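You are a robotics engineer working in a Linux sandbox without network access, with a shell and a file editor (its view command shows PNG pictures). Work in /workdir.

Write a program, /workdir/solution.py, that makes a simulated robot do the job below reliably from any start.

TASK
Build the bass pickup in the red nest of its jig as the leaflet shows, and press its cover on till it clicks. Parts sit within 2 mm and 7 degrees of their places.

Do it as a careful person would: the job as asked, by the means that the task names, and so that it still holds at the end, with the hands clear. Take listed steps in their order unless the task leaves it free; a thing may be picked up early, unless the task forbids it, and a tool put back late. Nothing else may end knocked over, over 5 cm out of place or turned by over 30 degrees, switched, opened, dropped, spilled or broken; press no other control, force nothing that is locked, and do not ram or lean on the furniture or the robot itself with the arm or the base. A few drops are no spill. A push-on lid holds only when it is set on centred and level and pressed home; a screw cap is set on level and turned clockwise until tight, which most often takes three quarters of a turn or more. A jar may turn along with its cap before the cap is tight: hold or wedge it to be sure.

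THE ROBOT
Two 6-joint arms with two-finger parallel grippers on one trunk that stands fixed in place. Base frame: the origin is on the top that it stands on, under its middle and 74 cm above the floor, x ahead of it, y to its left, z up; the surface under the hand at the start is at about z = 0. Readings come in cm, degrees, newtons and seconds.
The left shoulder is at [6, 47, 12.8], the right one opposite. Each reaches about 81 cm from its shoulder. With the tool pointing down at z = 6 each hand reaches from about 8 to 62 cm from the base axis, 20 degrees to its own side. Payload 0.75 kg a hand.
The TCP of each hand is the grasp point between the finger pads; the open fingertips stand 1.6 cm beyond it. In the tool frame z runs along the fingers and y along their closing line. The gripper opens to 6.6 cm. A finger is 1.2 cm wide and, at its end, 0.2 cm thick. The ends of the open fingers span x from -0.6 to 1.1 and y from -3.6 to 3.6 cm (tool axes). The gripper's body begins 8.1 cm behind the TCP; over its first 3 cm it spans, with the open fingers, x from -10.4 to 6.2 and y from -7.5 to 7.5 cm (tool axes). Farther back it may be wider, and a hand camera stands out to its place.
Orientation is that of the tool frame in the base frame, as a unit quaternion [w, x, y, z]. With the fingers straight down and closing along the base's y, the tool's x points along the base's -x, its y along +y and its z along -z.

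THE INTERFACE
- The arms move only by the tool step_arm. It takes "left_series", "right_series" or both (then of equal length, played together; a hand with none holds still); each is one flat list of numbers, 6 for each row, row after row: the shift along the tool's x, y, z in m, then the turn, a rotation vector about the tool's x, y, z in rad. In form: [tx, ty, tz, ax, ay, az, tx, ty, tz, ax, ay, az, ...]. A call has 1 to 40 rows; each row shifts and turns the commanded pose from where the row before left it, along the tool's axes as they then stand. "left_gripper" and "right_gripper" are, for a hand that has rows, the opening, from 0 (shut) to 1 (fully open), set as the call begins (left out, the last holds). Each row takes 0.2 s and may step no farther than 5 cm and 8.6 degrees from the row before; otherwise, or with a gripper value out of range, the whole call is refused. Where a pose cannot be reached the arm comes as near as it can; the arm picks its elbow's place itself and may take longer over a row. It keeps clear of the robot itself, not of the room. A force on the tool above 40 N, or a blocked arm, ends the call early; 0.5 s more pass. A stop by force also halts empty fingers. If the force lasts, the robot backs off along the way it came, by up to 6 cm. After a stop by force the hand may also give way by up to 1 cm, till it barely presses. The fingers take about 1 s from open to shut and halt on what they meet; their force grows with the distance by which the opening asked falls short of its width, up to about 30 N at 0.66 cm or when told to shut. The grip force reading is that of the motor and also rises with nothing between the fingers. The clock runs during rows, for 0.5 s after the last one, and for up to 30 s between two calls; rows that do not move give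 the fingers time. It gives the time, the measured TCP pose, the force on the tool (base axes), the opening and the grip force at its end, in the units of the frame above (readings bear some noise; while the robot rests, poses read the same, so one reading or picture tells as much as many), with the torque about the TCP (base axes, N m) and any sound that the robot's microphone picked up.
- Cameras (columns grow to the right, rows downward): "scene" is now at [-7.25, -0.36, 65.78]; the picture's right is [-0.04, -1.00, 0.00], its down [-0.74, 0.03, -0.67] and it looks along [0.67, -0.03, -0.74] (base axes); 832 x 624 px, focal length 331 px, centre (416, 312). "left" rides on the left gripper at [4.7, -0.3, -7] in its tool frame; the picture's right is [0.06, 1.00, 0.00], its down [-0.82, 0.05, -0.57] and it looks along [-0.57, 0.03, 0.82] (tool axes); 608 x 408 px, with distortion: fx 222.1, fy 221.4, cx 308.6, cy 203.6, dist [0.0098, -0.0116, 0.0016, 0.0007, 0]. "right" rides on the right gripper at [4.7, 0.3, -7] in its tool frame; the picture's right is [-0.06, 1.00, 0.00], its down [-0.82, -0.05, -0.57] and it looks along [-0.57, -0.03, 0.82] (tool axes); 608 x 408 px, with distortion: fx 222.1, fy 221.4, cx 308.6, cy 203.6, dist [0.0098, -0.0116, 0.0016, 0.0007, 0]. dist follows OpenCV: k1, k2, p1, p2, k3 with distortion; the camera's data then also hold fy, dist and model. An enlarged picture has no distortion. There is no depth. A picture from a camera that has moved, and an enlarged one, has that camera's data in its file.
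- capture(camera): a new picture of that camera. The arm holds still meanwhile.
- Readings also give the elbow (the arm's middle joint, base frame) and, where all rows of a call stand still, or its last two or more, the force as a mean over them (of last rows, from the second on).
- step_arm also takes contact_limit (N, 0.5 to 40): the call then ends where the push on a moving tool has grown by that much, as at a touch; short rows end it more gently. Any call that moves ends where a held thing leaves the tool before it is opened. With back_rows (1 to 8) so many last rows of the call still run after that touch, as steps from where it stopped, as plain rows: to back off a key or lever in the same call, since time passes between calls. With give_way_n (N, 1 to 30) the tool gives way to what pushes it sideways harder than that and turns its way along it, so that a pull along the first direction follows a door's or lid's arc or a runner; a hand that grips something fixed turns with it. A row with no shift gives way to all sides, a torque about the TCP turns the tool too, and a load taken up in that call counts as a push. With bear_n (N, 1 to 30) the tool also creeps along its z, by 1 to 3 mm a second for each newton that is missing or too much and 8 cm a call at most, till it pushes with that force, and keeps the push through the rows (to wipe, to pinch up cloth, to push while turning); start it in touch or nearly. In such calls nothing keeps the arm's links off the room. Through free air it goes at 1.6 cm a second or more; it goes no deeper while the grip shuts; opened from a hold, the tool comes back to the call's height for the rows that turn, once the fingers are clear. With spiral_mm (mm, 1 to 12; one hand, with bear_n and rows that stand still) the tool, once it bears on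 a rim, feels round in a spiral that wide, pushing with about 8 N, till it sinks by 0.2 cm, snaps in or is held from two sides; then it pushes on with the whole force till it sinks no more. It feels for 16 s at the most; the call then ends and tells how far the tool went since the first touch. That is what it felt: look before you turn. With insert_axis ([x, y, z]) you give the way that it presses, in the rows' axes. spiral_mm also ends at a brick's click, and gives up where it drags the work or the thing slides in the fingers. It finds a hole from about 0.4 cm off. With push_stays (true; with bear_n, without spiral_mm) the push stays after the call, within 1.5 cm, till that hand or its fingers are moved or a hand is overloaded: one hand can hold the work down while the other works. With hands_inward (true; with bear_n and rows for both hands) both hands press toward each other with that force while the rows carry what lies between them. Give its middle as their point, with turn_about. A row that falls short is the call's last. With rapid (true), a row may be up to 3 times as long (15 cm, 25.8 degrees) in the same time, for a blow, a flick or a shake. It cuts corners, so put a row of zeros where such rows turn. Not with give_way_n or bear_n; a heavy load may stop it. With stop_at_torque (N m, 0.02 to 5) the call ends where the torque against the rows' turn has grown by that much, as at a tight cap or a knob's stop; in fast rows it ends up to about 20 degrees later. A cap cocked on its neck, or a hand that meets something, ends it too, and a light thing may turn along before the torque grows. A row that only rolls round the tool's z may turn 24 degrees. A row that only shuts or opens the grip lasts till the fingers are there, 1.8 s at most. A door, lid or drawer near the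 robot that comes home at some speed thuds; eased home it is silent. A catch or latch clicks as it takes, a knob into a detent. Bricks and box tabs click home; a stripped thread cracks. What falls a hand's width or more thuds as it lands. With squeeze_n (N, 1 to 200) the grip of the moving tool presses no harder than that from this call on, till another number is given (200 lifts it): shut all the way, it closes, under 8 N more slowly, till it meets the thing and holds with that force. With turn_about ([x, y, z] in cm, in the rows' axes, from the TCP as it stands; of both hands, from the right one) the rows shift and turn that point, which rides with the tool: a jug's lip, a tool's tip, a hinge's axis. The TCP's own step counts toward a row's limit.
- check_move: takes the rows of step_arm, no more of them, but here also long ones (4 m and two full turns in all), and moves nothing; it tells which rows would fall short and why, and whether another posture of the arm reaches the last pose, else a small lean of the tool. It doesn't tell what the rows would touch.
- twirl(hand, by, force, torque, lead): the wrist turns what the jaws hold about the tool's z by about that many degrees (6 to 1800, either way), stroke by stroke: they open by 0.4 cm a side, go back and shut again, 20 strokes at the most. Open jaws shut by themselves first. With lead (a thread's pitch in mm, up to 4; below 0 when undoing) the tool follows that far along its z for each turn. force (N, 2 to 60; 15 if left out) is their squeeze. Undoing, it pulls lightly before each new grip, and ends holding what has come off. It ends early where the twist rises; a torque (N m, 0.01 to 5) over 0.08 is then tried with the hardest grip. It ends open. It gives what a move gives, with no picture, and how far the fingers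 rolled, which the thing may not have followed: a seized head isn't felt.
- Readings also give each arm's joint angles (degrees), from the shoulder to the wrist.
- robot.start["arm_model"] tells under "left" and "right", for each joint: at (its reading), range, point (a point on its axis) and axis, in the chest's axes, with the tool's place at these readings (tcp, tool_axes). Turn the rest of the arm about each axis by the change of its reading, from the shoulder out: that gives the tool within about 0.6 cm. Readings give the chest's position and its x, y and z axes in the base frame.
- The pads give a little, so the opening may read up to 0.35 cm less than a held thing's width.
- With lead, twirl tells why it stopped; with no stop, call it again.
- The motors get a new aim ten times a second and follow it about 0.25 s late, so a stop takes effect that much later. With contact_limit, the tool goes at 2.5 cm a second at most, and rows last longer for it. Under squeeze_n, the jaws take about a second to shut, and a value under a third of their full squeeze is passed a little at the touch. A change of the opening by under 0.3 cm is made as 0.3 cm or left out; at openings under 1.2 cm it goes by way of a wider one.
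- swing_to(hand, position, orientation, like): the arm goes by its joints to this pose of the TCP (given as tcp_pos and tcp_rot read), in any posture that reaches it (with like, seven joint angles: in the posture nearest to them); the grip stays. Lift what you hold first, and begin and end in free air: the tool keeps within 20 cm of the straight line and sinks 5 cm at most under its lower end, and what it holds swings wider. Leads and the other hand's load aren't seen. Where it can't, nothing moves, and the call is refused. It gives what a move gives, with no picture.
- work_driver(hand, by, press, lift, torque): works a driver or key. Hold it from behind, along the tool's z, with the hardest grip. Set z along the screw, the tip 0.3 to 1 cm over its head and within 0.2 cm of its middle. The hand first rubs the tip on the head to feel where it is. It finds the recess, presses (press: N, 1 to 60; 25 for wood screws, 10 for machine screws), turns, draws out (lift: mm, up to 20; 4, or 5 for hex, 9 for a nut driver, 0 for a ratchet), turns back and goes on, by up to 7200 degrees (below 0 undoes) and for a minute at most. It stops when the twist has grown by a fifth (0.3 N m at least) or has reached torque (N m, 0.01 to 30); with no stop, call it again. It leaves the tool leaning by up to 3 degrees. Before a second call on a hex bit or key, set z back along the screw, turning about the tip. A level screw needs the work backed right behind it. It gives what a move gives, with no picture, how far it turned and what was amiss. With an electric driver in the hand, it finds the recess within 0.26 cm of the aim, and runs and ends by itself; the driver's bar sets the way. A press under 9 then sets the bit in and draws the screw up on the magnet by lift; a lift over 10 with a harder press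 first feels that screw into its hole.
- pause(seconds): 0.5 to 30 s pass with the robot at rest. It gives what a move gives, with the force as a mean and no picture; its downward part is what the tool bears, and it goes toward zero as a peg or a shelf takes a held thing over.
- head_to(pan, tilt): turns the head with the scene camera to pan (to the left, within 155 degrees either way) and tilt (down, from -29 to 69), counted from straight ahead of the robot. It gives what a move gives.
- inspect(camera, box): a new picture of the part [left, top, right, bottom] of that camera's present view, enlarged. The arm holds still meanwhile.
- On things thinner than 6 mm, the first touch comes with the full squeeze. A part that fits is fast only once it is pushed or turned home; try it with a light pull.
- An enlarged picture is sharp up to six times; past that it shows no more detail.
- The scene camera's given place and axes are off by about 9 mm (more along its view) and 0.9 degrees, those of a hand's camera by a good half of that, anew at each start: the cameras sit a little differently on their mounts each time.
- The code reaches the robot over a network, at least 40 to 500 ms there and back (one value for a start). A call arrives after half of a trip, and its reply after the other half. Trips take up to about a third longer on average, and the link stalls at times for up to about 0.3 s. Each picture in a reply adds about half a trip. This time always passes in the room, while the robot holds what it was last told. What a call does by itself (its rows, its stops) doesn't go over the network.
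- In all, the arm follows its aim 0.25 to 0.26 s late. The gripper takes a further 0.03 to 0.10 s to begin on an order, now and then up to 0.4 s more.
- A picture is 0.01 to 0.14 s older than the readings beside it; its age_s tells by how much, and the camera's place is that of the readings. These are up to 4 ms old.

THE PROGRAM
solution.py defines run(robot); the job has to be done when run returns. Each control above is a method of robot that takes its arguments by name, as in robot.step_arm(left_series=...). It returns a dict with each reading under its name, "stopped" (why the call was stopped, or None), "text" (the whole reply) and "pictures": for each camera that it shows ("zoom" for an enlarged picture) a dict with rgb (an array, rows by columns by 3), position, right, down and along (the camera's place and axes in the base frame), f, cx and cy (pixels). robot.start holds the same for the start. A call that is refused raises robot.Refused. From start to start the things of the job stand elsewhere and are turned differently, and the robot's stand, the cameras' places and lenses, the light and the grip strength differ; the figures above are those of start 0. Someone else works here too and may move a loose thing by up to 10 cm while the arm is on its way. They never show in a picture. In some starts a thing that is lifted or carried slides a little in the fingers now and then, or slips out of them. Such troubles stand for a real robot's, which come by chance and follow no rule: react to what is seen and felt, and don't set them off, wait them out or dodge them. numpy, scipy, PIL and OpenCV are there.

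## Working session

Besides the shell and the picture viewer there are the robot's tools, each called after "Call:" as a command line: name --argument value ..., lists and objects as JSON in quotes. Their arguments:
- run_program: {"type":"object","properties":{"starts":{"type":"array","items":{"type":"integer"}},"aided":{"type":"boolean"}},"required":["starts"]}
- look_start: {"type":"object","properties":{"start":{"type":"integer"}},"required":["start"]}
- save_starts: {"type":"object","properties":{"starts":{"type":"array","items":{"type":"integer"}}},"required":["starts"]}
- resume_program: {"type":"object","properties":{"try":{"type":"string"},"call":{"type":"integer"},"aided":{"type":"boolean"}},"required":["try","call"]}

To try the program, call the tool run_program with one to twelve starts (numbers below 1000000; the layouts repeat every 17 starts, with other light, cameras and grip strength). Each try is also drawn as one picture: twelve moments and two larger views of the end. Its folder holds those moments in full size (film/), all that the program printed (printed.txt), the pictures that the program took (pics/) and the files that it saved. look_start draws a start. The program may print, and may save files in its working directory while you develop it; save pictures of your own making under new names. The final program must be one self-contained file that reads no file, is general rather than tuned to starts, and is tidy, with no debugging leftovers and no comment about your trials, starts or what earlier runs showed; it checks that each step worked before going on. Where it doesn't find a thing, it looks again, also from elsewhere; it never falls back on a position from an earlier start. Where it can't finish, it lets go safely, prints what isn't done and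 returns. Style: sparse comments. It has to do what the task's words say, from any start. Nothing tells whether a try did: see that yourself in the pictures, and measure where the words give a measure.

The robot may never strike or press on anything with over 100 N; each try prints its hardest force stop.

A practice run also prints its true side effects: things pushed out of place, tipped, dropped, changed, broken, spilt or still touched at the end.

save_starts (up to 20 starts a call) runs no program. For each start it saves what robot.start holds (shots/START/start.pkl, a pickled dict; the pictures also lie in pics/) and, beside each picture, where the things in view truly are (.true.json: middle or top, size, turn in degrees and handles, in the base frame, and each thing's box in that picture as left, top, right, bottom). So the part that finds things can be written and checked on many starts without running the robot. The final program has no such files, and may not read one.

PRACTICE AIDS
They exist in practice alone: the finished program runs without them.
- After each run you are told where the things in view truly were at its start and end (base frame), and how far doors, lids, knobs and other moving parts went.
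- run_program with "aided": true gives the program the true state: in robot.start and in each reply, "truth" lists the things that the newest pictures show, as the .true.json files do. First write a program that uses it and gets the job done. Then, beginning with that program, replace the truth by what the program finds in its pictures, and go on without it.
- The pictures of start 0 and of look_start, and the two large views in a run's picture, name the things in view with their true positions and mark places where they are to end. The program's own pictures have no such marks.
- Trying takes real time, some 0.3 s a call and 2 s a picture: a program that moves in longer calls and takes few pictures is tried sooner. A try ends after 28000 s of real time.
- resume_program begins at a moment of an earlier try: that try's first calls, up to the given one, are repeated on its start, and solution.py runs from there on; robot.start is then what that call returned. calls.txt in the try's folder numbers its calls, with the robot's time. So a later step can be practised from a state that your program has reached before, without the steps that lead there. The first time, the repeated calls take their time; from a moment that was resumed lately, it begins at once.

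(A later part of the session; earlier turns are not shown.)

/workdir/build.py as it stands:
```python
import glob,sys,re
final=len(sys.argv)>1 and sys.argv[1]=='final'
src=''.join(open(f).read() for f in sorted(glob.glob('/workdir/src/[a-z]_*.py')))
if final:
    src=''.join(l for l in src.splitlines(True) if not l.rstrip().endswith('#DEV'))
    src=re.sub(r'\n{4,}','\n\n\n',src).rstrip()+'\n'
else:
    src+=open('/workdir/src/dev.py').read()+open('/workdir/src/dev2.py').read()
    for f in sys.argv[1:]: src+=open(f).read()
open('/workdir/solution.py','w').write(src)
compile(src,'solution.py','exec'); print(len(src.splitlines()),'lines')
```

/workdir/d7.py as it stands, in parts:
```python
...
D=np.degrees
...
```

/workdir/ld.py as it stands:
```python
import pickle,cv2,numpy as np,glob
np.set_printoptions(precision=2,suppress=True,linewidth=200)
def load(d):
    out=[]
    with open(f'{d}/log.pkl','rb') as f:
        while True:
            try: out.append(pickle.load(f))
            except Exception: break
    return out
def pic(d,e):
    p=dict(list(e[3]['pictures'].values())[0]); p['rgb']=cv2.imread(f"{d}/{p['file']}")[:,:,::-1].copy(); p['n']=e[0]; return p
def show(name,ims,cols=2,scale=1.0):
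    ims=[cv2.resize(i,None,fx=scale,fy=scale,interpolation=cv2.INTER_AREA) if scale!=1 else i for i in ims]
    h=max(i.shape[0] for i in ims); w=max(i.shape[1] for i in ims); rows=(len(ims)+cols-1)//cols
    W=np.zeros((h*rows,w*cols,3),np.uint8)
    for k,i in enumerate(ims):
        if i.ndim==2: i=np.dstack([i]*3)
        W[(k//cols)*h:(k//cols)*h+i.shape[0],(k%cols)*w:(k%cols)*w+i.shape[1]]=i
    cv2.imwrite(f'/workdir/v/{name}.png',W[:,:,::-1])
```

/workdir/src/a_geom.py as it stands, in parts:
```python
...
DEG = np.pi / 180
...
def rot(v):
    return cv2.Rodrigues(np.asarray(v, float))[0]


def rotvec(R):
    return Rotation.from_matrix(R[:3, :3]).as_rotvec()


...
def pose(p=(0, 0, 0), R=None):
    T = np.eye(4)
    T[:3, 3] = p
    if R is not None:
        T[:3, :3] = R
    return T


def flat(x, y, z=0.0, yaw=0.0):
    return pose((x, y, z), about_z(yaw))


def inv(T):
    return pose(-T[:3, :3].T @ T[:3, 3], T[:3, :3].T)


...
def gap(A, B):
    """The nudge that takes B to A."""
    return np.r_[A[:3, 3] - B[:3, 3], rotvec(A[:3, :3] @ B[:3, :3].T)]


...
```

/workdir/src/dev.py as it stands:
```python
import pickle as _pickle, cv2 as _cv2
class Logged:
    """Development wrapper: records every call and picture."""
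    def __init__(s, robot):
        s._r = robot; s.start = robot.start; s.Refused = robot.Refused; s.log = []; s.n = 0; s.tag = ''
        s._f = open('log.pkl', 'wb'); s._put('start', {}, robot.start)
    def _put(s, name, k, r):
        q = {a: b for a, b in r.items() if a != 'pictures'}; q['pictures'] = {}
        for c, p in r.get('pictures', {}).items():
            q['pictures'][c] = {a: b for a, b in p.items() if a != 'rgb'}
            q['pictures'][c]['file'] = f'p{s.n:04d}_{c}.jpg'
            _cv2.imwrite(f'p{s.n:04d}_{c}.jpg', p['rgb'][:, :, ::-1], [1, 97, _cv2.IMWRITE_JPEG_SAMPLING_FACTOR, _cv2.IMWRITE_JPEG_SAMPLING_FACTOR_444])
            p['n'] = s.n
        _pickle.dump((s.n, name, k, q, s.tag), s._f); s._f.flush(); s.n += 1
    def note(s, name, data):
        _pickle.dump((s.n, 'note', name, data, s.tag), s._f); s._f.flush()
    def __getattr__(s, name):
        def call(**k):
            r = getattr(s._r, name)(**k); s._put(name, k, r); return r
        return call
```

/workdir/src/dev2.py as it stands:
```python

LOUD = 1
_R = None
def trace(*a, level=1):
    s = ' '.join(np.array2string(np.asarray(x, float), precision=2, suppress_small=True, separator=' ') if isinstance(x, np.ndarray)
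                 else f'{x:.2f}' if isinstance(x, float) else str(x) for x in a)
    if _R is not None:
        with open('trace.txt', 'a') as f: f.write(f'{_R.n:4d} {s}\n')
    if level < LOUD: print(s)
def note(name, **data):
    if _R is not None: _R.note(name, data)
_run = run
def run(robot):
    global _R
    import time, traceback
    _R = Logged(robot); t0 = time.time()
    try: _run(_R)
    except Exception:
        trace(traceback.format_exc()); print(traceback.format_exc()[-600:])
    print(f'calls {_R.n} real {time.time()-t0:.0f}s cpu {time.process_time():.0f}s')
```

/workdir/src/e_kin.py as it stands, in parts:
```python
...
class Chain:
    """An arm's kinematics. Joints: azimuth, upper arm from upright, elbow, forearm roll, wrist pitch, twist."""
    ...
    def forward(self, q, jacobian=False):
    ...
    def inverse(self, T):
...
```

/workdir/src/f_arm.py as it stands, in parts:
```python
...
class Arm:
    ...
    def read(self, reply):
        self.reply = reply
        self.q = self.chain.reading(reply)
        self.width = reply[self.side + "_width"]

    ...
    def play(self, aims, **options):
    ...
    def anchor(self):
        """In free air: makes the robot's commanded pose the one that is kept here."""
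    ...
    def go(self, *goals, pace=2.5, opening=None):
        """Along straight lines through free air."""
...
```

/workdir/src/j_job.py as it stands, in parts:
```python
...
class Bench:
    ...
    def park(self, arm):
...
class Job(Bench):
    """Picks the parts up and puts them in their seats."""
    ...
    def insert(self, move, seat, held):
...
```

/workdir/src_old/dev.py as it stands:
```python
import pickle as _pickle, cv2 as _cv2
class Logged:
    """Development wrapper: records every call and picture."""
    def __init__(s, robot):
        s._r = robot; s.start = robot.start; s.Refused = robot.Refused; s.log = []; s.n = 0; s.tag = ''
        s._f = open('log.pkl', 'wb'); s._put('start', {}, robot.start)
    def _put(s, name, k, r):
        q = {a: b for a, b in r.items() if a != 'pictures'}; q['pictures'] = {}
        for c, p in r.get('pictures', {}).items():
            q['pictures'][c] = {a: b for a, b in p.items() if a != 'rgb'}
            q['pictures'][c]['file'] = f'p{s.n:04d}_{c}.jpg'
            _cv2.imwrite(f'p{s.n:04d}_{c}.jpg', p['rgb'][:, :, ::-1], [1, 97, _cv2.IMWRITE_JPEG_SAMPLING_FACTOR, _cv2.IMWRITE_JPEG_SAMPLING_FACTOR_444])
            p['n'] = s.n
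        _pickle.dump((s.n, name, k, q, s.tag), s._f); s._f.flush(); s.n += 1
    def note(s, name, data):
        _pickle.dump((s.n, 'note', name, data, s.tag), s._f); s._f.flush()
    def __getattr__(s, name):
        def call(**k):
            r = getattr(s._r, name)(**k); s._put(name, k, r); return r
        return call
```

```bash
cd /workdir && for d in runs/004_* runs/007_* runs/006_* runs/009*; do echo $d $(tail -1 $d/printed.txt) $(stat -c %y $d/log.pkl | cut -c12-19) $(stat -c %y $d/p0000_left.jpg | cut -c12-19); done; cat geo.py | head -40; sed -n 1,60p runs/009_start0/trace.txt
```

```text
runs/004_start1 17:58:03 17:57:52
runs/004_start16 17:58:01 17:57:52
runs/004_start17 17:58:02 17:57:52
runs/004_start2 17:58:13 17:58:02
runs/004_start5 17:57:59 17:57:51
runs/007_start10 18:33:19 18:30:29
runs/007_start4 18:33:30 18:30:29
runs/007_start8 18:33:39 18:30:27
runs/006_start12 18:14:03 18:10:25
runs/006_start6 18:13:52 18:10:25
runs/006_start7 18:14:03 18:10:22
runs/009_start0 calls 528 real 970s cpu 29s 19:16:39 19:00:29
import glob as _g
exec(''.join(open(f).read() for f in sorted(_g.glob('/workdir/src/[a-z]_*.py'))))
from ld import *
def cam_of(p): 
    R=np.c_[p['right'],p['down'],p['along']]; U,_,V=np.linalg.svd(R); return pose(p['position'],U@V)
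def draw(view,pieces,T,others=(),up=1.0,im=None,col=(0,255,0),r=12):
    if im is None: im=cv2.resize(view.rgb,None,fx=up,fy=up,interpolation=cv2.INTER_CUBIC)
    P,_,_=in_sight(view,pieces,T,others)
    for u in (view.project(carry(T,P))+0.5)*up-0.5:
        cv2.circle(im,(int(round(u[0]*16)),int(round(u[1]*16))),r,col,-1,cv2.LINE_AA,4)
    return im
   5 fingers left 0.96 [-0.93 -0.02 -0.14  0.54  0.17 -0.12]
   7 fingers left 0.95 [-0.91 -0.02 -0.12  0.42  0.1   0.07]
  11 fingers right 0.97 [-0.12 -0.   -0.5  -0.17 -0.9   0.53]
  13 fingers right 0.95 [-0.11 -0.   -0.48  0.03 -0.97  0.32]
  22  sight jig 0.90 463 1.87 [ -6.92 -13.43  -1.35   0.03  -0.88   0.47]
  24  sight jig 0.91 528 3.03 [ 1.75  0.56 -0.09  0.11  0.11 -0.05]
  26  sight jig 0.89 573 1.46 [ 0.54 -0.39  0.47 -0.19  0.21  0.11]
  28  sight jig 0.94 508 3.60 [-0.56 -0.98  0.12 -0.21  0.19  0.  ]
  30  sight jig 0.96 449 0.89 [-0.11  0.1   0.6  -0.07 -0.04  0.01]
  32  sight jig 0.92 534 0.28 [ 0.15  0.03 -0.18 -0.08 -0.11 -0.01]
  32 errors left [ 0.39 -0.1  -0.01 -0.24  0.27  0.66  0.02 -0.    0.01  0.02 -0.3  -0.01
  0.01  0.01  0.04]
  35  sight jig 0.71 516 3.55 [-16.8    5.41   5.78   2.74   3.28   0.61]
  37  sight jig 0.83 396 6.47 [-0.45  0.47 -1.59  0.38  0.64 -0.  ]
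  39  sight jig 0.73 575 1.88 [ 0.94  0.3   0.15  0.22  0.36 -0.24]
  41  sight jig 0.81 396 2.98 [-0.41  0.91  0.31  0.2   0.07  0.12]
  43  sight jig 0.82 518 1.55 [ 0.13 -0.26 -0.75 -0.05 -0.07 -0.01]
  45  sight jig 0.80 501 1.22 [-0.45 -0.34 -0.16  0.02 -0.    0.02]
  45 errors right [ 1.42  0.27 -0.14 -4.62  1.09  1.8   0.    0.    0.    0.08 -0.12 -0.02
  0.    0.06 -0.02]
  46 found rack 1 of 1 [27.1  -6.89  0.29  0.89]
  46 found base plate 1 of 1 [19.61  5.16  0.2   0.88]
  46 found cover 1 of 1 [45.02 -5.26  0.16  0.89]
  46 found coil 2 of 2 [17.82 22.08  0.09  0.94] [34.1  35.12 -0.03  0.94]
  46 found rest 1 of 1 [24.9  29.24 -0.01  0.63]
  46 found magnet 1 of 1 [34.74 -4.3  -0.05  0.92]
  46 found spacer 2 of 2 [ 15.95 -20.79  -0.04   0.89] [45.43 18.33 -0.08  0.82]
  46 found pole piece 8 of 8 [44.31 12.19  0.01  0.74] [46.78  4.8   0.01  0.71] [19.35 14.11  0.    0.72] [61.75 -5.03  0.01  0.68] [35.28 25.36  0.01  0.68] [ 20.47 -21.87   0.     0.69] [ 38.09 -10.88   0.     0.65] [ 28.68 -16.27  -0.     0.61]
  46 MOVE base plate left 0.01 [19.71  5.18  0.01] G [0.   0.   0.27 0.   0.   0.  ] 5.80 0.00
  46  travel 0.63 3 21.82
  48  sight base plate 0.89 531 4.70 [-0.55  1.89  0.85 -0.3   0.19 -0.13]
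  50  sight base plate 0.86 514 2.10 [-0.29  0.48  0.69  0.02  0.13  0.05]
  50   trim 0 [ 0.47  0.14  0.35  0.04 -0.14 -0.14]
  51   sink 0.70 0.59 [-0.07 -0.43]
  52   sink 0.70 0.76 [-0.09 -0.21]
  53   sink 0.70 0.66 [ 0.25 -0.45]
  54   sink 0.13 0.15 [ 0.25 -0.  ]
  58   trim 3 [-0.48  0.32 -0.24 -1.23 -0.4   0.01]
  58  at grasp -0.02 [ 0.48 -0.32  0.24  1.23  0.4  -0.01]
  59  gripped 4.73 12.60 [ 0.46 -0.65  0.73  1.13  0.47 -0.01]
  60  travel 0.63 3 6.30
  62  in hand 0.84 458 0.43 [-0.17 -0.1  -0.   -0.05 -0.27  0.  ]
  62  sight jig 0.89 224 0.42 [ 0.04 -0.23  0.23 -0.12 -0.01  0.02]
  64  in hand 0.86 459 0.02 [-0.    0.01 -0.01  0.02  0.08  0.02]
  64  sight jig 0.91 263 0.16 [ 0.1   0.06  0.16  0.02 -0.06  0.02]
  66   trim 2 [ 0.05  0.04 -0.52  0.12 -0.31  0.01]
  67   sink 0.35 0.25 [ 0.35 -0.38]
  68   sink 0.35 0.11 [ 0.46 -0.38]
  69   sink 0.27 0.01 [ 0.46 -0.38]
  70   sink 0.26 0.00 [ 0.46 -0.38]
  70  sunk base plate 0.26 [ 0.46 -0.38  2.62  0.05  0.31 -0.  ]
  72  in hand 0.85 457 2.91 [-0.13 -0.01  0.08 -0.04  1.66 -0.01]
  72  sight jig 0.90 252 0.43 [ 0.05  0.12  0.36 -0.06 -0.03  0.  ]
  75   trim 3 [-0.1  -0.25  0.11 -0.09 -0.1   0.  ]
  76   sink 0.35 0.32 [ 0.38 -0.13]
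  77   sink 0.25 0.14 [ 0.38 -0.43]
  78   sink 0.11 0.00 [ 0.38 -0.43]
  79   sink 0.11 0.00 [ 0.38 -0.53]
  79  sunk base plate 0.11 [ 0.38 -0.53  1.08  0.17  0.18  0.  ]
  82  sight jig 0.89 434 0.18 [-0.11 -0.01 -0.04 -0.1   0.03 -0.04]
```

```bash
cd /workdir && cat > d13.py <<'E'
from d7 import *
L=load('runs/011_start0'); K=Chain(L[0][3],'left'); X=[e[3] for e in L if e[1]=='note' and e[2]=='x']
f=lambda v:' '.join(f'{x:5.2f}' for x in v)
X=[x for x in X if x['tag']=='four']
for a,b in zip(X,X[1:]):
    print(f(D(b['cmd']-a['cmd'])[:1]),'| dq',f(D(b['q']-a['q'])),'| cmd-q',f(D(b['cmd']-b['q'])),'| F',f(b['F']))
E
python3 d13.py
```

```text
 0.06 | dq -0.00 -0.07  0.17 -0.00 -0.18 -0.00 | cmd-q -0.05 -2.22 -0.14 -0.07 -0.07 -0.04 | F  5.80 -7.50  0.40  0.20  0.10  0.00
 0.06 | dq  0.01 -0.05  0.04 -0.04 -0.02  0.01 | cmd-q  0.00 -2.04 -0.23  0.03  0.01  0.01 | F  4.40 -6.40  0.00  0.17  0.10  0.01
 0.06 | dq  0.00 -0.03 -0.01  0.21  0.01 -0.03 | cmd-q  0.07 -1.89 -0.30 -0.12  0.07  0.10 | F  0.40 -1.50 -1.90 -0.13  0.00 -0.02
 0.05 | dq  0.00 -0.02 -0.03  0.00  0.01  0.00 | cmd-q  0.12 -1.77 -0.30 -0.06  0.10  0.15 | F  0.70 -1.80 -0.80 -0.07  0.02  0.00
 0.06 | dq  0.01 -0.03  0.00  0.00  0.02  0.00 | cmd-q  0.18 -1.62 -0.36  0.00  0.14  0.22 | F  3.60 -5.40  0.90  0.09  0.09  0.04
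 0.06 | dq  0.07 -0.05  0.07  0.01 -0.04  0.04 | cmd-q  0.16 -1.44 -0.52  0.06  0.24  0.24 | F  2.60 -4.30  0.20  0.14  0.16  0.02
 0.05 | dq  0.06 -0.01 -0.12  0.02  0.38 -0.01 | cmd-q  0.15 -1.32 -0.45  0.10 -0.07  0.30 | F -2.90  4.00 -3.10 -0.20 -0.11  0.00
 0.07 | dq  0.16 -0.00 -0.04  0.01  0.04  0.09 | cmd-q  0.06 -1.19 -0.47  0.14 -0.06  0.28 | F -0.30  0.90 -0.90 -0.03  0.03  0.00
 0.06 | dq  0.03 -0.02  0.00  0.05 -0.03  0.01 | cmd-q  0.09 -1.06 -0.53  0.15  0.03  0.34 | F  1.30 -2.10  1.30  0.08  0.09  0.04
 0.05 | dq  0.04  0.00 -0.04 -0.00 -0.00  0.07 | cmd-q  0.10 -0.95 -0.54  0.21  0.09  0.32 | F  0.60 -1.50  0.20  0.09  0.11  0.03
 0.07 | dq  0.10  0.01  0.03  0.01 -0.01  0.41 | cmd-q  0.07 -0.84 -0.63  0.26  0.16 -0.03 | F -0.30 -0.20 -0.70 -0.02  0.02  0.04
 0.06 | dq  0.14  0.01 -0.04  0.05 -0.01  0.17 | cmd-q -0.02 -0.71 -0.67  0.27  0.23 -0.14 | F -0.50  1.20  0.40  0.05  0.06  0.05
 0.06 | dq -0.04 -0.01 -0.16  0.33  0.13  0.02 | cmd-q  0.08 -0.59 -0.56  0.00  0.16 -0.10 | F -4.00  5.30 -1.80 -0.16 -0.04 -0.04
 0.06 | dq  0.03  0.02 -0.03  0.01 -0.01  0.01 | cmd-q  0.12 -0.48 -0.60  0.05  0.24 -0.05 | F -1.50  3.00 -0.10 -0.04  0.00  0.00
 0.07 | dq  0.06 -0.01  0.01 -0.02  0.00 -0.05 | cmd-q  0.12 -0.36 -0.67  0.14  0.30  0.06 | F -1.60  1.30  1.60  0.05  0.10  0.02
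 0.06 | dq  0.03  0.05 -0.10  0.06  0.15  0.01 | cmd-q  0.15 -0.29 -0.62  0.14  0.20  0.11 | F -5.20  5.60 -1.60 -0.21 -0.11  0.02
 0.06 | dq  0.07 -0.01 -0.01 -0.04 -0.05  0.04 | cmd-q  0.14 -0.17 -0.67  0.24  0.32  0.14 | F -3.60  3.80  0.20 -0.07 -0.01  0.01
 0.05 | dq  0.12  0.37 -0.29  0.28  0.44  0.08 | cmd-q  0.06 -0.42 -0.45  0.01 -0.06  0.11 | F -5.30  7.50 -1.80 -0.23 -0.07  0.00
 0.07 | dq  0.01  0.05 -0.08  0.00  0.04  0.01 | cmd-q  0.12 -0.34 -0.44  0.07 -0.04  0.17 | F -4.20  4.40 -0.40 -0.09  0.01  0.01
 0.07 | dq  0.02  0.05 -0.00  0.01 -0.04  0.01 | cmd-q  0.17 -0.27 -0.50  0.12  0.06  0.23 | F -2.30  2.20  1.00  0.08  0.09  0.05
 0.06 | dq  0.10  0.03 -0.01  0.02  0.00  0.05 | cmd-q  0.12 -0.19 -0.53  0.17  0.11  0.23 | F -3.70  2.70  0.70  0.10  0.13  0.04
 0.06 | dq  0.09  0.04 -0.02 -0.00 -0.03  0.10 | cmd-q  0.10 -0.10 -0.58  0.23  0.21  0.20 | F -2.10  1.80  1.90  0.08  0.16  0.03
 0.05 | dq -0.01  0.45 -0.08  0.29  0.06 -0.04 | cmd-q  0.16 -0.44 -0.54  0.01  0.20  0.30 | F -5.30  7.20 -1.30 -0.23 -0.08  0.02
 0.07 | dq  0.02  0.03 -0.06  0.01  0.01  0.01 | cmd-q  0.21 -0.35 -0.54  0.05  0.25  0.36 | F -4.10  5.00 -0.50 -0.17 -0.07  0.04
-0.07 | dq  0.01  0.02 -0.04  0.00  0.03  0.00 | cmd-q  0.13 -0.49 -0.44 -0.00  0.16  0.29 | F -2.20  2.60  0.20 -0.13 -0.02  0.01
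-0.05 | dq  0.01  0.01 -0.05 -0.00  0.10  0.01 | cmd-q  0.07 -0.61 -0.35 -0.06  0.02  0.22 | F -5.30  5.50 -0.90 -0.16 -0.11  0.04
-0.07 | dq -0.03  0.03 -0.03 -0.06  0.02 -0.01 | cmd-q  0.03 -0.76 -0.24 -0.06 -0.08  0.16 | F -0.80  0.20  1.70  0.15  0.10  0.01
-0.06 | dq  0.02 -0.01  0.04 -0.05 -0.04  0.02 | cmd-q -0.05 -0.87 -0.23 -0.08 -0.09  0.10 | F -0.40  0.70  0.80  0.05 -0.05 -0.04
-0.07 | dq -0.06  0.01 -0.04 -0.02  0.06 -0.03 | cmd-q -0.05 -1.00 -0.13 -0.11 -0.21  0.06 | F -1.70  2.70 -0.20 -0.07 -0.10 -0.03
-0.07 | dq  0.02 -0.01  0.32 -0.08 -0.56  0.01 | cmd-q -0.13 -1.12 -0.39 -0.09  0.28 -0.02 | F  2.50 -4.20  2.20  0.21  0.10  0.00
-0.05 | dq -0.05 -0.01  0.03 -0.00 -0.02 -0.03 | cmd-q -0.13 -1.24 -0.35 -0.15  0.24 -0.04 | F  1.90 -1.40 -0.40  0.02 -0.03 -0.05
-0.06 | dq -0.05 -0.01  0.03  0.01  0.01  0.05 | cmd-q -0.14 -1.34 -0.31 -0.22  0.17 -0.16 | F  1.50 -1.80 -0.40  0.04 -0.02 -0.05
-0.06 | dq -0.08 -0.02  0.01  0.01  0.01 -0.09 | cmd-q -0.12 -1.43 -0.28 -0.28  0.10 -0.13 | F  0.40  0.00 -1.30 -0.11 -0.11  0.00
-0.07 | dq -0.07  0.00 -0.00 -0.03 -0.00 -0.03 | cmd-q -0.12 -1.56 -0.21 -0.32  0.04 -0.17 | F  2.20 -1.90  0.30  0.02 -0.05  0.00
-0.06 | dq -0.13 -0.04  0.05  0.01  0.03 -0.11 | cmd-q -0.06 -1.64 -0.21 -0.39 -0.04 -0.12 | F  1.40 -0.80 -0.30  0.01 -0.05 -0.03
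-0.05 | dq -0.01 -0.02  0.09 -0.40 -0.06 -0.04 | cmd-q -0.09 -1.74 -0.22 -0.05 -0.06 -0.13 | F  3.60 -6.30  1.50  0.21  0.12 -0.01
-0.06 | dq -0.01 -0.05  0.05 -0.00 -0.04 -0.00 | cmd-q -0.15 -1.82 -0.21 -0.11 -0.07 -0.19 | F  2.90 -3.00 -0.30  0.08 -0.01 -0.01
-0.07 | dq -0.04 -0.02  0.01  0.01  0.01  0.06 | cmd-q -0.17 -1.92 -0.16 -0.17 -0.15 -0.31 | F  4.00 -4.90  0.00  0.11 -0.01 -0.01
-0.05 | dq -0.04 -0.04  0.03  0.01 -0.01 -0.02 | cmd-q -0.18 -1.98 -0.14 -0.25 -0.20 -0.34 | F  3.30 -3.40 -2.50 -0.03 -0.08 -0.06
-0.06 | dq -0.17 -0.04  0.03 -0.01 -0.10 -0.19 | cmd-q -0.07 -2.06 -0.11 -0.30 -0.15 -0.22 | F  3.70 -4.40 -1.00  0.16  0.06 -0.03
-0.07 | dq -0.05 -0.02  0.02  0.00  0.02 -0.02 | cmd-q -0.09 -2.16 -0.07 -0.35 -0.23 -0.26 | F  5.10 -5.60 -0.70  0.11  0.05 -0.02
-0.05 | dq -0.15 -0.05  0.04 -0.01 -0.04 -0.12 | cmd-q  0.01 -2.24 -0.05 -0.40 -0.25 -0.19 | F  2.00 -2.80 -1.50 -0.08 -0.06 -0.06
-0.06 | dq  0.04 -0.24  0.34 -0.29 -0.36 -0.26 | cmd-q -0.09 -2.12 -0.32 -0.17  0.04  0.00 | F  4.00 -3.80 -1.90  0.01 -0.02  0.00
-0.06 | dq -0.06 -0.06  0.04  0.01 -0.03 -0.03 | cmd-q -0.10 -2.18 -0.30 -0.24  0.02 -0.03 | F  3.90 -4.90 -1.50  0.05 -0.01 -0.05
-0.06 | dq -0.15 -0.04  0.01  0.02  0.03 -0.10 | cmd-q -0.01 -2.26 -0.25 -0.32 -0.06  0.01 | F  2.00 -1.00 -2.10 -0.16 -0.14 -0.03
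-0.05 | dq -0.01 -0.31  0.17 -0.21 -0.23 -0.06 | cmd-q -0.05 -2.06 -0.38 -0.17  0.10  0.01 | F  4.20 -5.20 -0.50  0.16  0.03 -0.03
-0.06 | dq -0.01 -0.05  0.02 -0.00  0.01 -0.00 | cmd-q -0.10 -2.14 -0.31 -0.22  0.03 -0.05 | F  3.60 -3.90 -0.60  0.11  0.03 -0.02
-0.06 | dq -0.12 -0.06  0.02  0.01 -0.00  0.02 | cmd-q -0.04 -2.20 -0.27 -0.29 -0.02 -0.12 | F  2.60 -1.70 -2.20 -0.08 -0.13 -0.05
-0.05 | dq -0.01 -0.05 -0.03 -0.00  0.00 -0.01 | cmd-q -0.08 -2.26 -0.20 -0.35 -0.09 -0.18 | F  2.60 -2.10 -2.40 -0.03 -0.09 -0.05
 0.24 | dq  0.05 -0.02  0.02  0.00  0.07  0.07 | cmd-q  0.11 -1.75 -0.46 -0.10  0.10 -0.01 | F  0.50 -0.10 -2.70 -0.17 -0.17  0.02
 0.25 | dq  0.29 -0.04 -0.14  0.04  0.40  0.11 | cmd-q  0.07 -1.21 -0.57  0.11 -0.06  0.14 | F -2.80  4.80 -1.60 -0.15 -0.03  0.02
 0.25 | dq  0.27  0.04 -0.07  0.06  0.01  0.23 | cmd-q  0.05 -0.75 -0.75  0.30  0.17  0.16 | F -1.50  2.20 -1.40 -0.09  0.03  0.06
 0.24 | dq  0.26  0.01 -0.33  0.38  0.31  0.45 | cmd-q  0.04 -0.26 -0.67  0.17  0.11 -0.05 | F -5.20  7.20 -0.60 -0.15 -0.12  0.03
 0.26 | dq  0.16  0.53 -0.25  0.29  0.18  0.00 | cmd-q  0.14 -0.28 -0.68  0.13  0.19  0.21 | F -5.70  6.40 -1.40 -0.19 -0.08  0.05
 0.25 | dq  0.22  0.42 -0.09  0.31  0.08  0.12 | cmd-q  0.17 -0.19 -0.84  0.06  0.35  0.33 | F -5.00  5.90 -0.50 -0.22 -0.14  0.02
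 0.25 | dq  0.22  0.39 -0.08  0.31  0.10  0.12 | cmd-q  0.21 -0.09 -0.99 -0.00  0.49  0.47 | F -5.10  4.80 -0.30 -0.15 -0.01  0.03
 0.25 | dq  0.17  0.51 -0.25  0.34  0.17  0.45 | cmd-q  0.28 -0.10 -1.01 -0.09  0.59  0.27 | F -5.10  6.00 -1.80 -0.16 -0.03  0.03
 0.24 | dq  0.41  0.63 -0.43 -0.01  0.53  0.45 | cmd-q  0.11 -0.23 -0.82  0.17  0.30  0.06 | F -5.10  6.50 -0.80 -0.20 -0.10  0.02
 0.25 | dq  0.20  0.60 -0.34  0.29  0.22  0.08 | cmd-q  0.16 -0.32 -0.75  0.13  0.35  0.24 | F -5.70  6.20 -1.00 -0.22 -0.10  0.01
-0.25 | dq  0.02  0.04 -0.17 -0.17  0.13 -0.01 | cmd-q -0.12 -0.86 -0.31  0.05 -0.04 -0.01 | F -2.70  3.90 -1.00 -0.08 -0.17 -0.03
-0.25 | dq -0.20 -0.03  0.17 -0.03 -0.29 -0.07 | cmd-q -0.17 -1.34 -0.23 -0.17  0.00 -0.20 | F  3.80 -4.80  0.30  0.20  0.08 -0.06
-0.24 | dq -0.20 -0.02  0.19 -0.44 -0.30 -0.19 | cmd-q -0.20 -1.81 -0.19  0.02  0.05 -0.25 | F  5.40 -6.30  1.10  0.22  0.09 -0.04
-0.25 | dq -0.41 -0.09  0.16  0.04 -0.12 -0.32 | cmd-q -0.04 -2.23 -0.11 -0.28 -0.07 -0.17 | F  6.50 -7.50  0.40  0.23  0.10 -0.01
-0.26 | dq -0.17 -0.20  0.07 -0.32 -0.13 -0.41 | cmd-q -0.13 -2.53  0.08 -0.21 -0.21 -0.02 | F  5.80 -6.90 -1.10  0.16  0.03 -0.06
-0.24 | dq -0.25 -0.43  0.11 -0.37  0.00 -0.08 | cmd-q -0.12 -2.62  0.24 -0.09 -0.47 -0.18 | F  6.70 -7.80 -0.10  0.17  0.05 -0.05
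-0.26 | dq -0.35 -0.67  0.43 -0.02 -0.39 -0.32 | cmd-q -0.03 -2.45  0.06 -0.32 -0.32 -0.11 | F  6.60 -7.00 -0.70  0.07  0.04 -0.02
-0.25 | dq -0.12 -0.34  0.21 -0.48 -0.18  0.00 | cmd-q -0.15 -2.60  0.09 -0.09 -0.38 -0.36 | F  5.00 -6.90 -0.10  0.20  0.06 -0.01
-0.25 | dq -0.41 -0.57  0.16 -0.18 -0.11 -0.88 | cmd-q  0.01 -2.52  0.17 -0.16 -0.53  0.26 | F  4.20 -6.00 -0.60  0.22  0.05 -0.01
-0.25 | dq -0.29 -0.69  0.46 -0.22 -0.58 -0.22 | cmd-q  0.05 -2.34 -0.01 -0.20 -0.22  0.23 | F  6.10 -8.50 -0.10  0.16  0.19  0.02
```

```bash
cd /workdir && cat > d13.py <<'E'
from d7 import *
L=load('runs/011_start0'); K=Chain(L[0][3],'left'); X=[e[3] for e in L if e[1]=='note' and e[2]=='x']
f=lambda v:' '.join(f'{x:5.2f}' for x in v)
S=[[x for x in X if x['tag']==t] for t in ('one','four','swing')]
for k in range(70):
    out=[]
    for s in S:
        x=s[k]; A=K.forward(x['q']); C=K.forward(x['cmd']); g=gap(A,C)
        out.append(f(D(x['cmd']-x['q'])[[0,2,3,4,5]]))
    print(k,' | '.join(out),'|',f(D(rotvec(C@inv(K.forward(S[2][0]['cmd']))))))
print(K.forward(S[0][0]['cmd']), D(S[0][0]['cmd']))
E
python3 d13.py
```

```text
0  0.05 -0.33  0.05  0.09  0.06 | -0.11  0.11 -0.13 -0.31 -0.10 |  0.11 -0.09 -0.14 -0.15  0.29 |  0.00  0.00  0.00
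1  0.11 -0.38  0.11  0.16  0.11 | -0.05 -0.14 -0.07 -0.07 -0.04 |  0.16 -0.23 -0.08 -0.05  0.35 |  0.13  0.02 -0.01
2  0.02 -0.55  0.15  0.41  0.18 |  0.00 -0.23  0.03  0.01  0.01 |  0.17 -0.33 -0.01  0.17  0.33 |  0.26  0.04 -0.03
3  0.12 -0.56  0.15  0.05  0.28 |  0.07 -0.30 -0.12  0.07  0.10 |  0.07 -0.42  0.04  0.13  0.26 |  0.40  0.07 -0.04
4  0.14 -0.62  0.21  0.11  0.36 |  0.12 -0.30 -0.06  0.10  0.15 | -0.03 -0.43  0.11  0.10  0.14 |  0.53  0.09 -0.06
5  0.13 -0.64 -0.11  0.16  0.20 |  0.18 -0.36  0.00  0.14  0.22 |  0.02 -0.47  0.17  0.15  0.20 |  0.66  0.11 -0.07
6  0.16 -0.68 -0.06  0.22  0.07 |  0.16 -0.52  0.06  0.24  0.24 |  0.01 -0.42  0.16 -0.13 -0.08 |  0.79  0.14 -0.08
7  0.17 -0.74  0.01  0.21  0.10 |  0.15 -0.45  0.10 -0.07  0.30 |  0.06 -0.49  0.08  0.08 -0.01 |  0.92  0.16 -0.10
8  0.17 -0.75  0.07  0.28  0.21 |  0.06 -0.47  0.14 -0.06  0.28 |  0.14 -0.49  0.01  0.05  0.04 |  1.06  0.18 -0.11
9  0.13 -0.79  0.13  0.35  0.17 |  0.09 -0.53  0.15  0.03  0.34 |  0.16 -0.47  0.08  0.02  0.12 |  1.19  0.21 -0.13
10  0.12 -0.77  0.20  0.32  0.20 |  0.10 -0.54  0.21  0.09  0.32 |  0.18 -0.55  0.12  0.12  0.16 |  1.32  0.23 -0.14
11  0.22 -0.64 -0.04  0.12  0.23 |  0.07 -0.63  0.26  0.16 -0.03 |  0.03 -0.58  0.20  0.19  0.09 |  1.45  0.26 -0.15
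12  0.24 -0.69  0.04  0.18  0.35 | -0.02 -0.67  0.27  0.23 -0.14 |  0.09 -0.68 -0.08  0.20  0.11 |  1.58  0.28 -0.17
13  0.17 -0.74  0.07  0.25  0.35 |  0.08 -0.56  0.00  0.16 -0.10 |  0.14 -0.66 -0.02  0.19  0.17 |  1.71  0.31 -0.18
14  0.18 -0.75  0.14  0.29  0.38 |  0.12 -0.60  0.05  0.24 -0.05 |  0.17 -0.69  0.05  0.23  0.21 |  1.85  0.33 -0.19
15  0.23 -0.46 -0.07 -0.00  0.24 |  0.12 -0.67  0.14  0.30  0.06 |  0.12 -0.64  0.07  0.14  0.30 |  1.98  0.36 -0.21
16  0.19 -0.50 -0.03  0.07  0.26 |  0.15 -0.62  0.14  0.20  0.11 |  0.14 -0.62  0.13  0.15  0.29 |  2.11  0.38 -0.22
17  0.17 -0.53  0.04  0.12  0.23 |  0.14 -0.67  0.24  0.32  0.14 |  0.12 -0.66  0.18  0.21  0.31 |  2.24  0.41 -0.24
18  0.09 -0.63  0.08  0.26  0.17 |  0.06 -0.45  0.01 -0.06  0.11 |  0.11 -0.72  0.25  0.27  0.29 |  2.37  0.44 -0.25
19  0.14 -0.58 -0.09  0.09  0.25 |  0.12 -0.44  0.07 -0.04  0.17 |  0.17 -0.66  0.06  0.12  0.30 |  2.50  0.46 -0.26
20  0.20 -0.60 -0.03  0.13  0.31 |  0.17 -0.50  0.12  0.06  0.23 |  0.22 -0.66  0.11  0.16  0.35 |  2.63  0.49 -0.28
21  0.20 -0.67  0.08  0.22  0.34 |  0.12 -0.53  0.17  0.11  0.23 |  0.17 -0.71  0.19  0.25  0.44 |  2.77  0.52 -0.29
22  0.23 -0.70  0.12  0.29  0.38 |  0.10 -0.58  0.23  0.21  0.20 |  0.12 -0.72  0.25  0.31 -0.10 |  2.90  0.55 -0.31
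23  0.10 -0.81  0.19  0.36  0.25 |  0.16 -0.54  0.01  0.20  0.30 |  0.07 -0.78  0.31  0.35 -0.14 |  3.03  0.57 -0.32
24  0.16 -0.75 -0.05  0.34  0.30 |  0.21 -0.54  0.05  0.25  0.36 |  0.14 -0.53  0.03  0.01 -0.04 |  3.16  0.60 -0.33
25  0.11 -0.65 -0.15  0.15  0.26 |  0.13 -0.44 -0.00  0.16  0.29 |  0.05 -0.43  0.02 -0.15 -0.12 |  3.03  0.57 -0.32
26  0.05 -0.55 -0.10  0.09  0.22 |  0.07 -0.35 -0.06  0.02  0.22 |  0.01 -0.33 -0.10 -0.05 -0.16 |  2.90  0.55 -0.31
27 -0.02 -0.45 -0.14  0.01  0.11 |  0.03 -0.24 -0.06 -0.08  0.16 | -0.05 -0.30 -0.16 -0.07 -0.22 |  2.77  0.52 -0.29
28 -0.09 -0.37 -0.15 -0.10  0.03 | -0.05 -0.23 -0.08 -0.09  0.10 |  0.02 -0.23 -0.21 -0.13 -0.17 |  2.63  0.49 -0.28
29 -0.06 -0.32 -0.20  0.19  0.03 | -0.05 -0.13 -0.11 -0.21  0.06 | -0.02 -0.17 -0.29 -0.19 -0.30 |  2.50  0.46 -0.26
30 -0.08 -0.28 -0.14 -0.18 -0.07 | -0.13 -0.39 -0.09  0.28 -0.02 | -0.06 -0.15  0.09 -0.22 -0.27 |  2.37  0.44 -0.25
31 -0.11 -0.30 -0.16 -0.03 -0.12 | -0.13 -0.35 -0.15  0.24 -0.04 | -0.12 -0.08  0.04 -0.28 -0.20 |  2.24  0.41 -0.24
32 -0.11 -0.27 -0.20 -0.04 -0.15 | -0.14 -0.31 -0.22  0.17 -0.16 | -0.18 -0.04  0.06 -0.27 -0.27 |  2.11  0.38 -0.22
33 -0.12 -0.23 -0.29 -0.10 -0.27 | -0.12 -0.28 -0.28  0.10 -0.13 | -0.23  0.01  0.01 -0.33 -0.33 |  1.98  0.36 -0.21
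34 -0.03 -0.12 -0.29 -0.15 -0.13 | -0.12 -0.21 -0.32  0.04 -0.17 | -0.23  0.04 -0.03 -0.37 -0.36 |  1.85  0.33 -0.19
35 -0.10 -0.19  0.00 -0.03 -0.23 | -0.06 -0.21 -0.39 -0.04 -0.12 | -0.13  0.09 -0.11 -0.43 -0.37 |  1.71  0.31 -0.18
36 -0.17 -0.14 -0.03 -0.09 -0.22 | -0.09 -0.22 -0.05 -0.06 -0.13 | -0.18 -0.34 -0.18  0.15 -0.42 |  1.58  0.28 -0.17
37 -0.20 -0.09 -0.10 -0.16 -0.34 | -0.15 -0.21 -0.11 -0.07 -0.19 | -0.09 -0.36 -0.22  0.11 -0.35 |  1.45  0.26 -0.15
38 -0.14 -0.06 -0.17 -0.24 -0.43 | -0.17 -0.16 -0.17 -0.15 -0.31 | -0.10 -0.32 -0.29  0.06 -0.39 |  1.32  0.23 -0.14
39 -0.09 -0.03 -0.24 -0.27  0.15 | -0.18 -0.14 -0.25 -0.20 -0.34 | -0.05 -0.23 -0.35  0.02 -0.29 |  1.19  0.21 -0.13
40 -0.05  0.02 -0.29 -0.30  0.19 | -0.07 -0.11 -0.30 -0.15 -0.22 | -0.01 -0.13 -0.39 -0.12  0.18 |  1.06  0.18 -0.11
41 -0.06  0.07 -0.35 -0.38  0.21 | -0.09 -0.07 -0.35 -0.23 -0.26 |  0.04 -0.11 -0.50 -0.14  0.24 |  0.92  0.16 -0.10
42 -0.10 -0.08 -0.14 -0.10  0.17 |  0.01 -0.05 -0.40 -0.25 -0.19 | -0.04 -0.31 -0.19  0.03  0.20 |  0.79  0.14 -0.08
43 -0.14 -0.07 -0.23 -0.13  0.12 | -0.09 -0.32 -0.17  0.04  0.00 | -0.09 -0.28 -0.25 -0.02  0.15 |  0.66  0.11 -0.07
44 -0.09 -0.01 -0.28 -0.18  0.03 | -0.10 -0.30 -0.24  0.02 -0.03 | -0.04 -0.24 -0.33 -0.08  0.06 |  0.53  0.09 -0.06
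45 -0.07  0.03 -0.34 -0.25  0.06 | -0.01 -0.25 -0.32 -0.06  0.01 | -0.07 -0.19 -0.23 -0.10 -0.00 |  0.40  0.07 -0.04
46 -0.13 -0.13 -0.16 -0.09 -0.03 | -0.05 -0.38 -0.17  0.10  0.01 | -0.14 -0.16 -0.25 -0.14 -0.07 |  0.26  0.04 -0.03
47 -0.11 -0.13 -0.21 -0.12 -0.05 | -0.10 -0.31 -0.22  0.03 -0.05 | -0.11 -0.13 -0.29 -0.16 -0.09 |  0.13  0.02 -0.01
48 -0.14 -0.06 -0.27 -0.19 -0.09 | -0.04 -0.27 -0.29 -0.02 -0.12 | -0.11 -0.10 -0.17 -0.25 -0.09 |  0.00  0.00  0.00
49 -0.13 -0.02 -0.13 -0.10 -0.15 | -0.08 -0.20 -0.35 -0.09 -0.18 | -0.06 -0.02 -0.24 -0.31 -0.18 | -0.13 -0.02  0.01
50  0.10 -0.37 -0.00  0.20  0.11 |  0.11 -0.46 -0.10  0.10 -0.01 |  0.09 -0.33  0.00  0.14 -0.03 |  0.42  0.07 -0.04
51  0.10 -0.48  0.14  0.15  0.24 |  0.07 -0.57  0.11 -0.06  0.14 |  0.09 -0.55  0.16  0.06  0.14 |  0.97  0.17 -0.10
52  0.21 -0.56  0.02  0.10  0.37 |  0.05 -0.75  0.30  0.17  0.16 |  0.05 -0.71  0.30  0.25  0.16 |  1.52  0.27 -0.16
53  0.05 -0.68  0.27  0.23  0.35 |  0.04 -0.67  0.17  0.11 -0.05 |  0.16 -0.86  0.21  0.42  0.02 |  2.07  0.38 -0.22
54  0.13 -0.58  0.18  0.17  0.01 |  0.14 -0.68  0.13  0.19  0.21 |  0.17 -0.85  0.17  0.26  0.22 |  2.61  0.49 -0.28
55  0.12 -0.74  0.16  0.33  0.12 |  0.17 -0.84  0.06  0.35  0.33 |  0.15 -0.73  0.17  0.20  0.31 |  3.16  0.60 -0.33
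56  0.17 -0.67  0.12  0.28  0.29 |  0.21 -0.99 -0.00  0.49  0.47 |  0.17 -0.92  0.10  0.38  0.35 |  3.70  0.72 -0.39
57  0.15 -0.88  0.05  0.46  0.40 |  0.28 -1.01 -0.09  0.59  0.27 |  0.20 -0.97  0.03  0.55  0.08 |  4.25  0.85 -0.45
58  0.18 -1.07  0.01  0.69  0.12 |  0.11 -0.82  0.17  0.30  0.06 |  0.08 -0.82  0.02  0.33  0.01 |  4.79  0.98 -0.51
59  0.06 -0.68  0.23  0.32  0.13 |  0.16 -0.75  0.13  0.35  0.24 |  0.20 -0.73  0.01  0.17  0.23 |  5.33  1.11 -0.57
60 -0.17 -0.35 -0.03 -0.06 -0.11 | -0.12 -0.31  0.05 -0.04 -0.01 | -0.06 -0.39 -0.12 -0.13 -0.04 |  4.79  0.98 -0.51
61 -0.14 -0.12 -0.21 -0.12 -0.17 | -0.17 -0.23 -0.17  0.00 -0.20 | -0.08 -0.15 -0.27 -0.21 -0.09 |  4.25  0.85 -0.45
62 -0.24  0.13 -0.09 -0.24 -0.40 | -0.20 -0.19  0.02  0.05 -0.25 | -0.20  0.10 -0.13 -0.30 -0.23 |  3.70  0.72 -0.39
63 -0.06  0.12 -0.28 -0.25  0.13 | -0.04 -0.11 -0.28 -0.07 -0.17 | -0.04  0.03 -0.36 -0.17 -0.21 |  3.16  0.60 -0.33
64 -0.16  0.35 -0.22 -0.41 -0.08 | -0.13  0.08 -0.21 -0.21 -0.02 | -0.03  0.09 -0.31 -0.32  0.09 |  2.61  0.49 -0.28
65 -0.14  0.48 -0.19 -0.62 -0.23 | -0.12  0.24 -0.09 -0.47 -0.18 | -0.15  0.13 -0.05 -0.33 -0.20 |  2.07  0.38 -0.22
66 -0.14  0.35 -0.10 -0.35 -0.34 | -0.03  0.06 -0.32 -0.32 -0.11 | -0.07  0.05 -0.32 -0.25 -0.13 |  1.52  0.27 -0.16
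67 -0.24  0.32 -0.10 -0.38 -0.46 | -0.15  0.09 -0.09 -0.38 -0.36 | -0.06  0.24 -0.26 -0.38 -0.25 |  0.97  0.17 -0.10
68 -0.20  0.38 -0.11 -0.52 -0.04 |  0.01  0.17 -0.16 -0.53  0.26 | -0.10  0.36 -0.20 -0.65 -0.20 |  0.42  0.07 -0.04
69 -0.18  0.17 -0.19 -0.35 -0.16 |  0.05 -0.01 -0.20 -0.22  0.23 | -0.03  0.08 -0.28 -0.36 -0.03 | -0.13 -0.02  0.01
[[ 0.    1.    0.01 33.12]
 [ 1.   -0.   -0.02  9.41]
 [-0.02  0.01 -1.   11.47]
 [ 0.    0.    0.    1.  ]] [-54.19  33.17  70.24   0.01  75.34  35.96]
```

```bash
cd /workdir && cat > d14.py <<'E'
from d7 import *
import warnings; warnings.simplefilter('ignore')
L=load('runs/011_start0'); K=Chain(L[0][3],'left'); X=[e[3] for e in L if e[1]=='note' and e[2]=='x']
C=[K.forward(x['cmd']) for x in X]; M=[K.forward(x['q']) for x in X]; Q=D(np.array([x['q'] for x in X]))
def score(Ts,sel):
    c=D(np.array([K.inverse(T) for T in Ts])); out=[]
    for j in range(6):
        best=9
        for w in np.array([.05,.9,.2,.02,.02,.02])[j]+np.arange(10)*.03:
            for m in np.array([0,-1.3,-.3,0,0,0])[j]+np.arange(-3,4)*.03:
                p=np.clip(Q[:-1,j],c[:,j]-m-w,c[:,j]-m+w); best=min(best,np.std((p-Q[1:,j])[sel]))
        out.append(best)
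    return np.array(out)
r=lambda v,s:np.round(np.asarray(v)/s)*s
for sel in (slice(0,69),slice(69,139),slice(139,209)):
  res=[('none',0,score(C[1:],sel))]
  for s in (.005,.01,.02,.5*DEG,1*DEG):
    res.append(('base',s,score([pose(c[:3,3],rot(r(rotvec(c@inv(m)),s))@m[:3,:3]) for c,m in zip(C[1:],M)],sel)))
    res.append(('tool',s,score([pose(c[:3,3],m[:3,:3]@rot(r(rotvec(inv(m)@c),s))) for c,m in zip(C[1:],M)],sel)))
  for x in sorted(res,key=lambda x:x[2].sum())[:3]: print(x)
  print()
# TCP position change at jumps
for k in range(1,210):
    d=D(X[k]['q']-X[k-1]['q']-(X[k]['cmd']-X[k-1]['cmd']))
    if np.abs(d[3:]).max()>.3 and k%70<50: print(k,d+D(X[k]['cmd']-X[k-1]['cmd']),'tcp mm',gap(M[k],M[k-1])[:3]*10,'cmd',gap(C[k],C[k-1])[:3]*10)
E
python3 d14.py; sed -n 1,12p runs/011_start0/calls.txt; python3 - <<'E'
import sys; sys.path.insert(0,'/workdir')
from ld import *
L=load('/workdir/runs/011_start0')
print([e for e in L if e[1]=='step_arm'][40][3]['text'])
print([e for e in L if e[1]=='swing_to'][40][3]['text'])
E
```

```text
('none', 0, array([0.05, 0.09, 0.1 , 0.08, 0.13, 0.11]))
('tool', 0.008726646259971648, array([0.06, 0.09, 0.11, 0.1 , 0.16, 0.1 ]))
('base', 0.008726646259971648, array([0.05, 0.08, 0.11, 0.1 , 0.15, 0.11]))

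('none', 0, array([0.05, 0.07, 0.1 , 0.09, 0.14, 0.1 ]))
('base', 0.005, array([0.05, 0.08, 0.1 , 0.1 , 0.14, 0.11]))
('tool', 0.005, array([0.05, 0.08, 0.11, 0.1 , 0.14, 0.11]))

('none', 0, array([0.06, 0.07, 0.09, 0.09, 0.12, 0.12]))
('tool', 0.005, array([0.06, 0.07, 0.09, 0.1 , 0.12, 0.13]))
('base', 0.005, array([0.06, 0.07, 0.09, 0.1 , 0.12, 0.13]))

3 [-0.04  0.03 -0.05  0.06  0.41 -0.03] tcp mm [-0.81  0.93 -0.01] cmd [ 0.61  0.39 -0.7 ]
5 [ 0.06  0.   -0.02  0.38  0.    0.21] tcp mm [1.51 0.99 0.09] cmd [ 0.51  0.39 -0.7 ]
30 [-0.03 -0.02  0.   -0.12  0.32  0.04] tcp mm [-1.2   0.5   0.19] cmd [-0.51 -0.41  0.69]
39 [-0.11 -0.04  0.04  0.01 -0.04 -0.64] tcp mm [-0.7  -0.51  0.12] cmd [-0.61 -0.4   0.59]
77 [ 0.06 -0.01 -0.12  0.02  0.38 -0.01] tcp mm [0.01 0.91 0.7 ] cmd [ 0.51  0.4  -0.6 ]
81 [ 0.1   0.01  0.03  0.01 -0.01  0.41] tcp mm [ 0.6   0.59 -0.19] cmd [ 0.61  0.4  -0.69]
88 [ 0.12  0.37 -0.29  0.28  0.44  0.08] tcp mm [ 1.39  1.42 -1.5 ] cmd [ 0.51  0.31 -0.69]
100 [ 0.02 -0.01  0.32 -0.08 -0.56  0.01] tcp mm [ 0.08 -0.39 -1.6 ] cmd [-0.61 -0.41  0.69]
106 [-0.01 -0.02  0.09 -0.4  -0.06 -0.04] tcp mm [-1.3  -0.69 -0.31] cmd [-0.51 -0.3   0.59]
162 [ 0.11  0.14 -0.05 -0.   -0.    0.6 ] tcp mm [ 0.8   0.4  -0.91] cmd [ 0.56  0.4  -0.66]
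164 [-0.01  0.36 -0.31  0.33  0.41 -0.04] tcp mm [ 0.79  0.72 -1.3 ] cmd [ 0.56  0.41 -0.66]
170 [-0.02  0.01  0.04 -0.44 -0.03 -0.09] tcp mm [-1.39 -0.91 -0.29] cmd [-0.57 -0.4   0.66]
176 [-0.01 -0.01  0.49  0.01 -0.64 -0.01] tcp mm [-0.19  0.1  -2.39] cmd [-0.57 -0.39  0.66]
180 [-0.1  -0.03 -0.04 -0.03  0.07 -0.54] tcp mm [-0.71 -0.48  0.48] cmd [-0.58 -0.38  0.66]
182 [ 0.02 -0.28  0.26 -0.37 -0.23 -0.02] tcp mm [-1.09 -0.41  0.9 ] cmd [-0.58 -0.38  0.66]
1 0.9 s swing_to
2 5.3 s step_arm
3 6.3 s swing_to
4 10.7 s step_arm
5 11.8 s swing_to
6 12.8 s step_arm
7 13.8 s step_arm
8 14.9 s step_arm
9 15.9 s step_arm
10 16.9 s step_arm
11 17.9 s step_arm
12 18.9 s step_arm
time: 51.9
left_tcp_pos: [33.71, 10.05, 9.16]
left_tcp_rot: [-0.019, 0.711, 0.703, 0.009]
left_ft_force: [1.4, -0.1, -2.2]
left_ft_torque: [-0.11, -0.11, -0.03]
left_width: 6.6
left_grasp_force: 0.0
left_joint angles: [53.4, 25.2, 0.0, 80.9, -0.8, 76.2, -37.0]
left_elbow: [16.8, 32.38, 37.39]
right_tcp_pos: [22.33, -49.95, 23.63]
right_tcp_rot: [0.001, 0.0, 1.0, -0.001]
right_ft_force: [-0.4, 0.0, 0.4]
right_ft_torque: [0.0, 0.06, -0.02]
right_width: 6.6
right_grasp_force: 0.1
right_joint angles: [-10.0, -36.9, 0.0, 120.7, -0.1, 96.1, -10.1]
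right_elbow: [-6.99, -44.69, 40.38]
left joints allow a turn about the tool's z of: [130.0, -210.0]
chest position: [-0.0, 0.0, 12.8]
chest axes: [[1.0, 0.0, 0.0], [0.0, 1.0, 0.0], [0.0, 0.0, 1.0]]
head pan, tilt: [-2.4, 47.7]
time: 236.0
left_tcp_pos: [33.73, 10.1, 8.99]
left_tcp_rot: [-0.018, 0.711, 0.703, 0.01]
left_ft_force: [3.7, -4.1, -0.3]
left_ft_torque: [0.18, 0.02, -0.04]
left_width: 6.6
left_grasp_force: 0.1
left_joint angles: [53.4, 25.3, 0.0, 81.1, -0.9, 75.9, -37.0]
left_elbow: [16.8, 32.4, 37.4]
right_tcp_pos: [22.36, -49.93, 23.62]
right_tcp_rot: [0.001, 0.0, 1.0, -0.001]
right_ft_force: [-0.1, -0.9, 0.6]
right_ft_torque: [0.0, -0.04, 0.02]
right_width: 6.6
right_grasp_force: 0.1
right_joint angles: [-10.1, -36.8, 0.0, 120.7, -0.1, 96.1, -10.1]
right_elbow: [-6.99, -44.69, 40.38]
chest position: [-0.0, 0.0, 12.8]
chest axes: [[1.0, 0.0, 0.0], [0.0, 1.0, 0.0], [0.0, 0.0, 1.0]]
head pan, tilt: [-2.4, 47.7]
```

```bash
cd /workdir && cat > src/e6.py <<'E'
def _run(robot):
    job=Job(robot); a,b=job.arms
    job.park(b); a.anchor()
    H=flat(33,10,12,np.pi/2); a.go(H,pace=4.5); a.anchor()
    def rec(tag):
        r=a.reply; note('x',tag=tag,q=a.q.copy(),cmd=a.chain.inverse(a.command),F=np.r_[r['left_ft_force'],r['left_ft_torque']],t=r['time'])
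    def swing(q):
        a.command=a.chain.forward(q); x,y,z,w=Rotation.from_matrix(a.command[:3,:3]).as_quat().tolist()
        like=np.zeros(7); like[Chain.JOINTS]=(q-a.chain.zero)/a.chain.sense
        a.read(robot.swing_to(hand='left',position=a.command[:3,3].tolist(),orientation=[w,x,y,z],like=like.tolist()))
    c=a.chain.inverse(a.command); w=np.array([1,2,-1,1,1,1])*DEG
    for d,n in ((0.06,25),(-0.06,25)):
        for i in range(n):
            c=c+d*w; swing(c); rec('like')
    for d,n in ((0.06,25),(-0.06,25)):
        for i in range(n):
            c=c+d*w; a.play([c],contact_limit=30); rec('contact')
    rng=np.random.default_rng(0)
    for s in (1.0,2.0,3.5):
        for i in range(16):
            g=c+rng.normal(size=6)*.3*DEG; sg=1 if i%2 else -1
            ww=np.array([1,1.5,-1,1,1,1])*DEG*s*sg
            a.play([g-ww-np.array([0,sg*2*DEG,0,0,0,0])]*3+[g]*3); rec(f'big{s}_{sg}')
E
python3 build.py src/e6.py
```

```text
1736 lines
```

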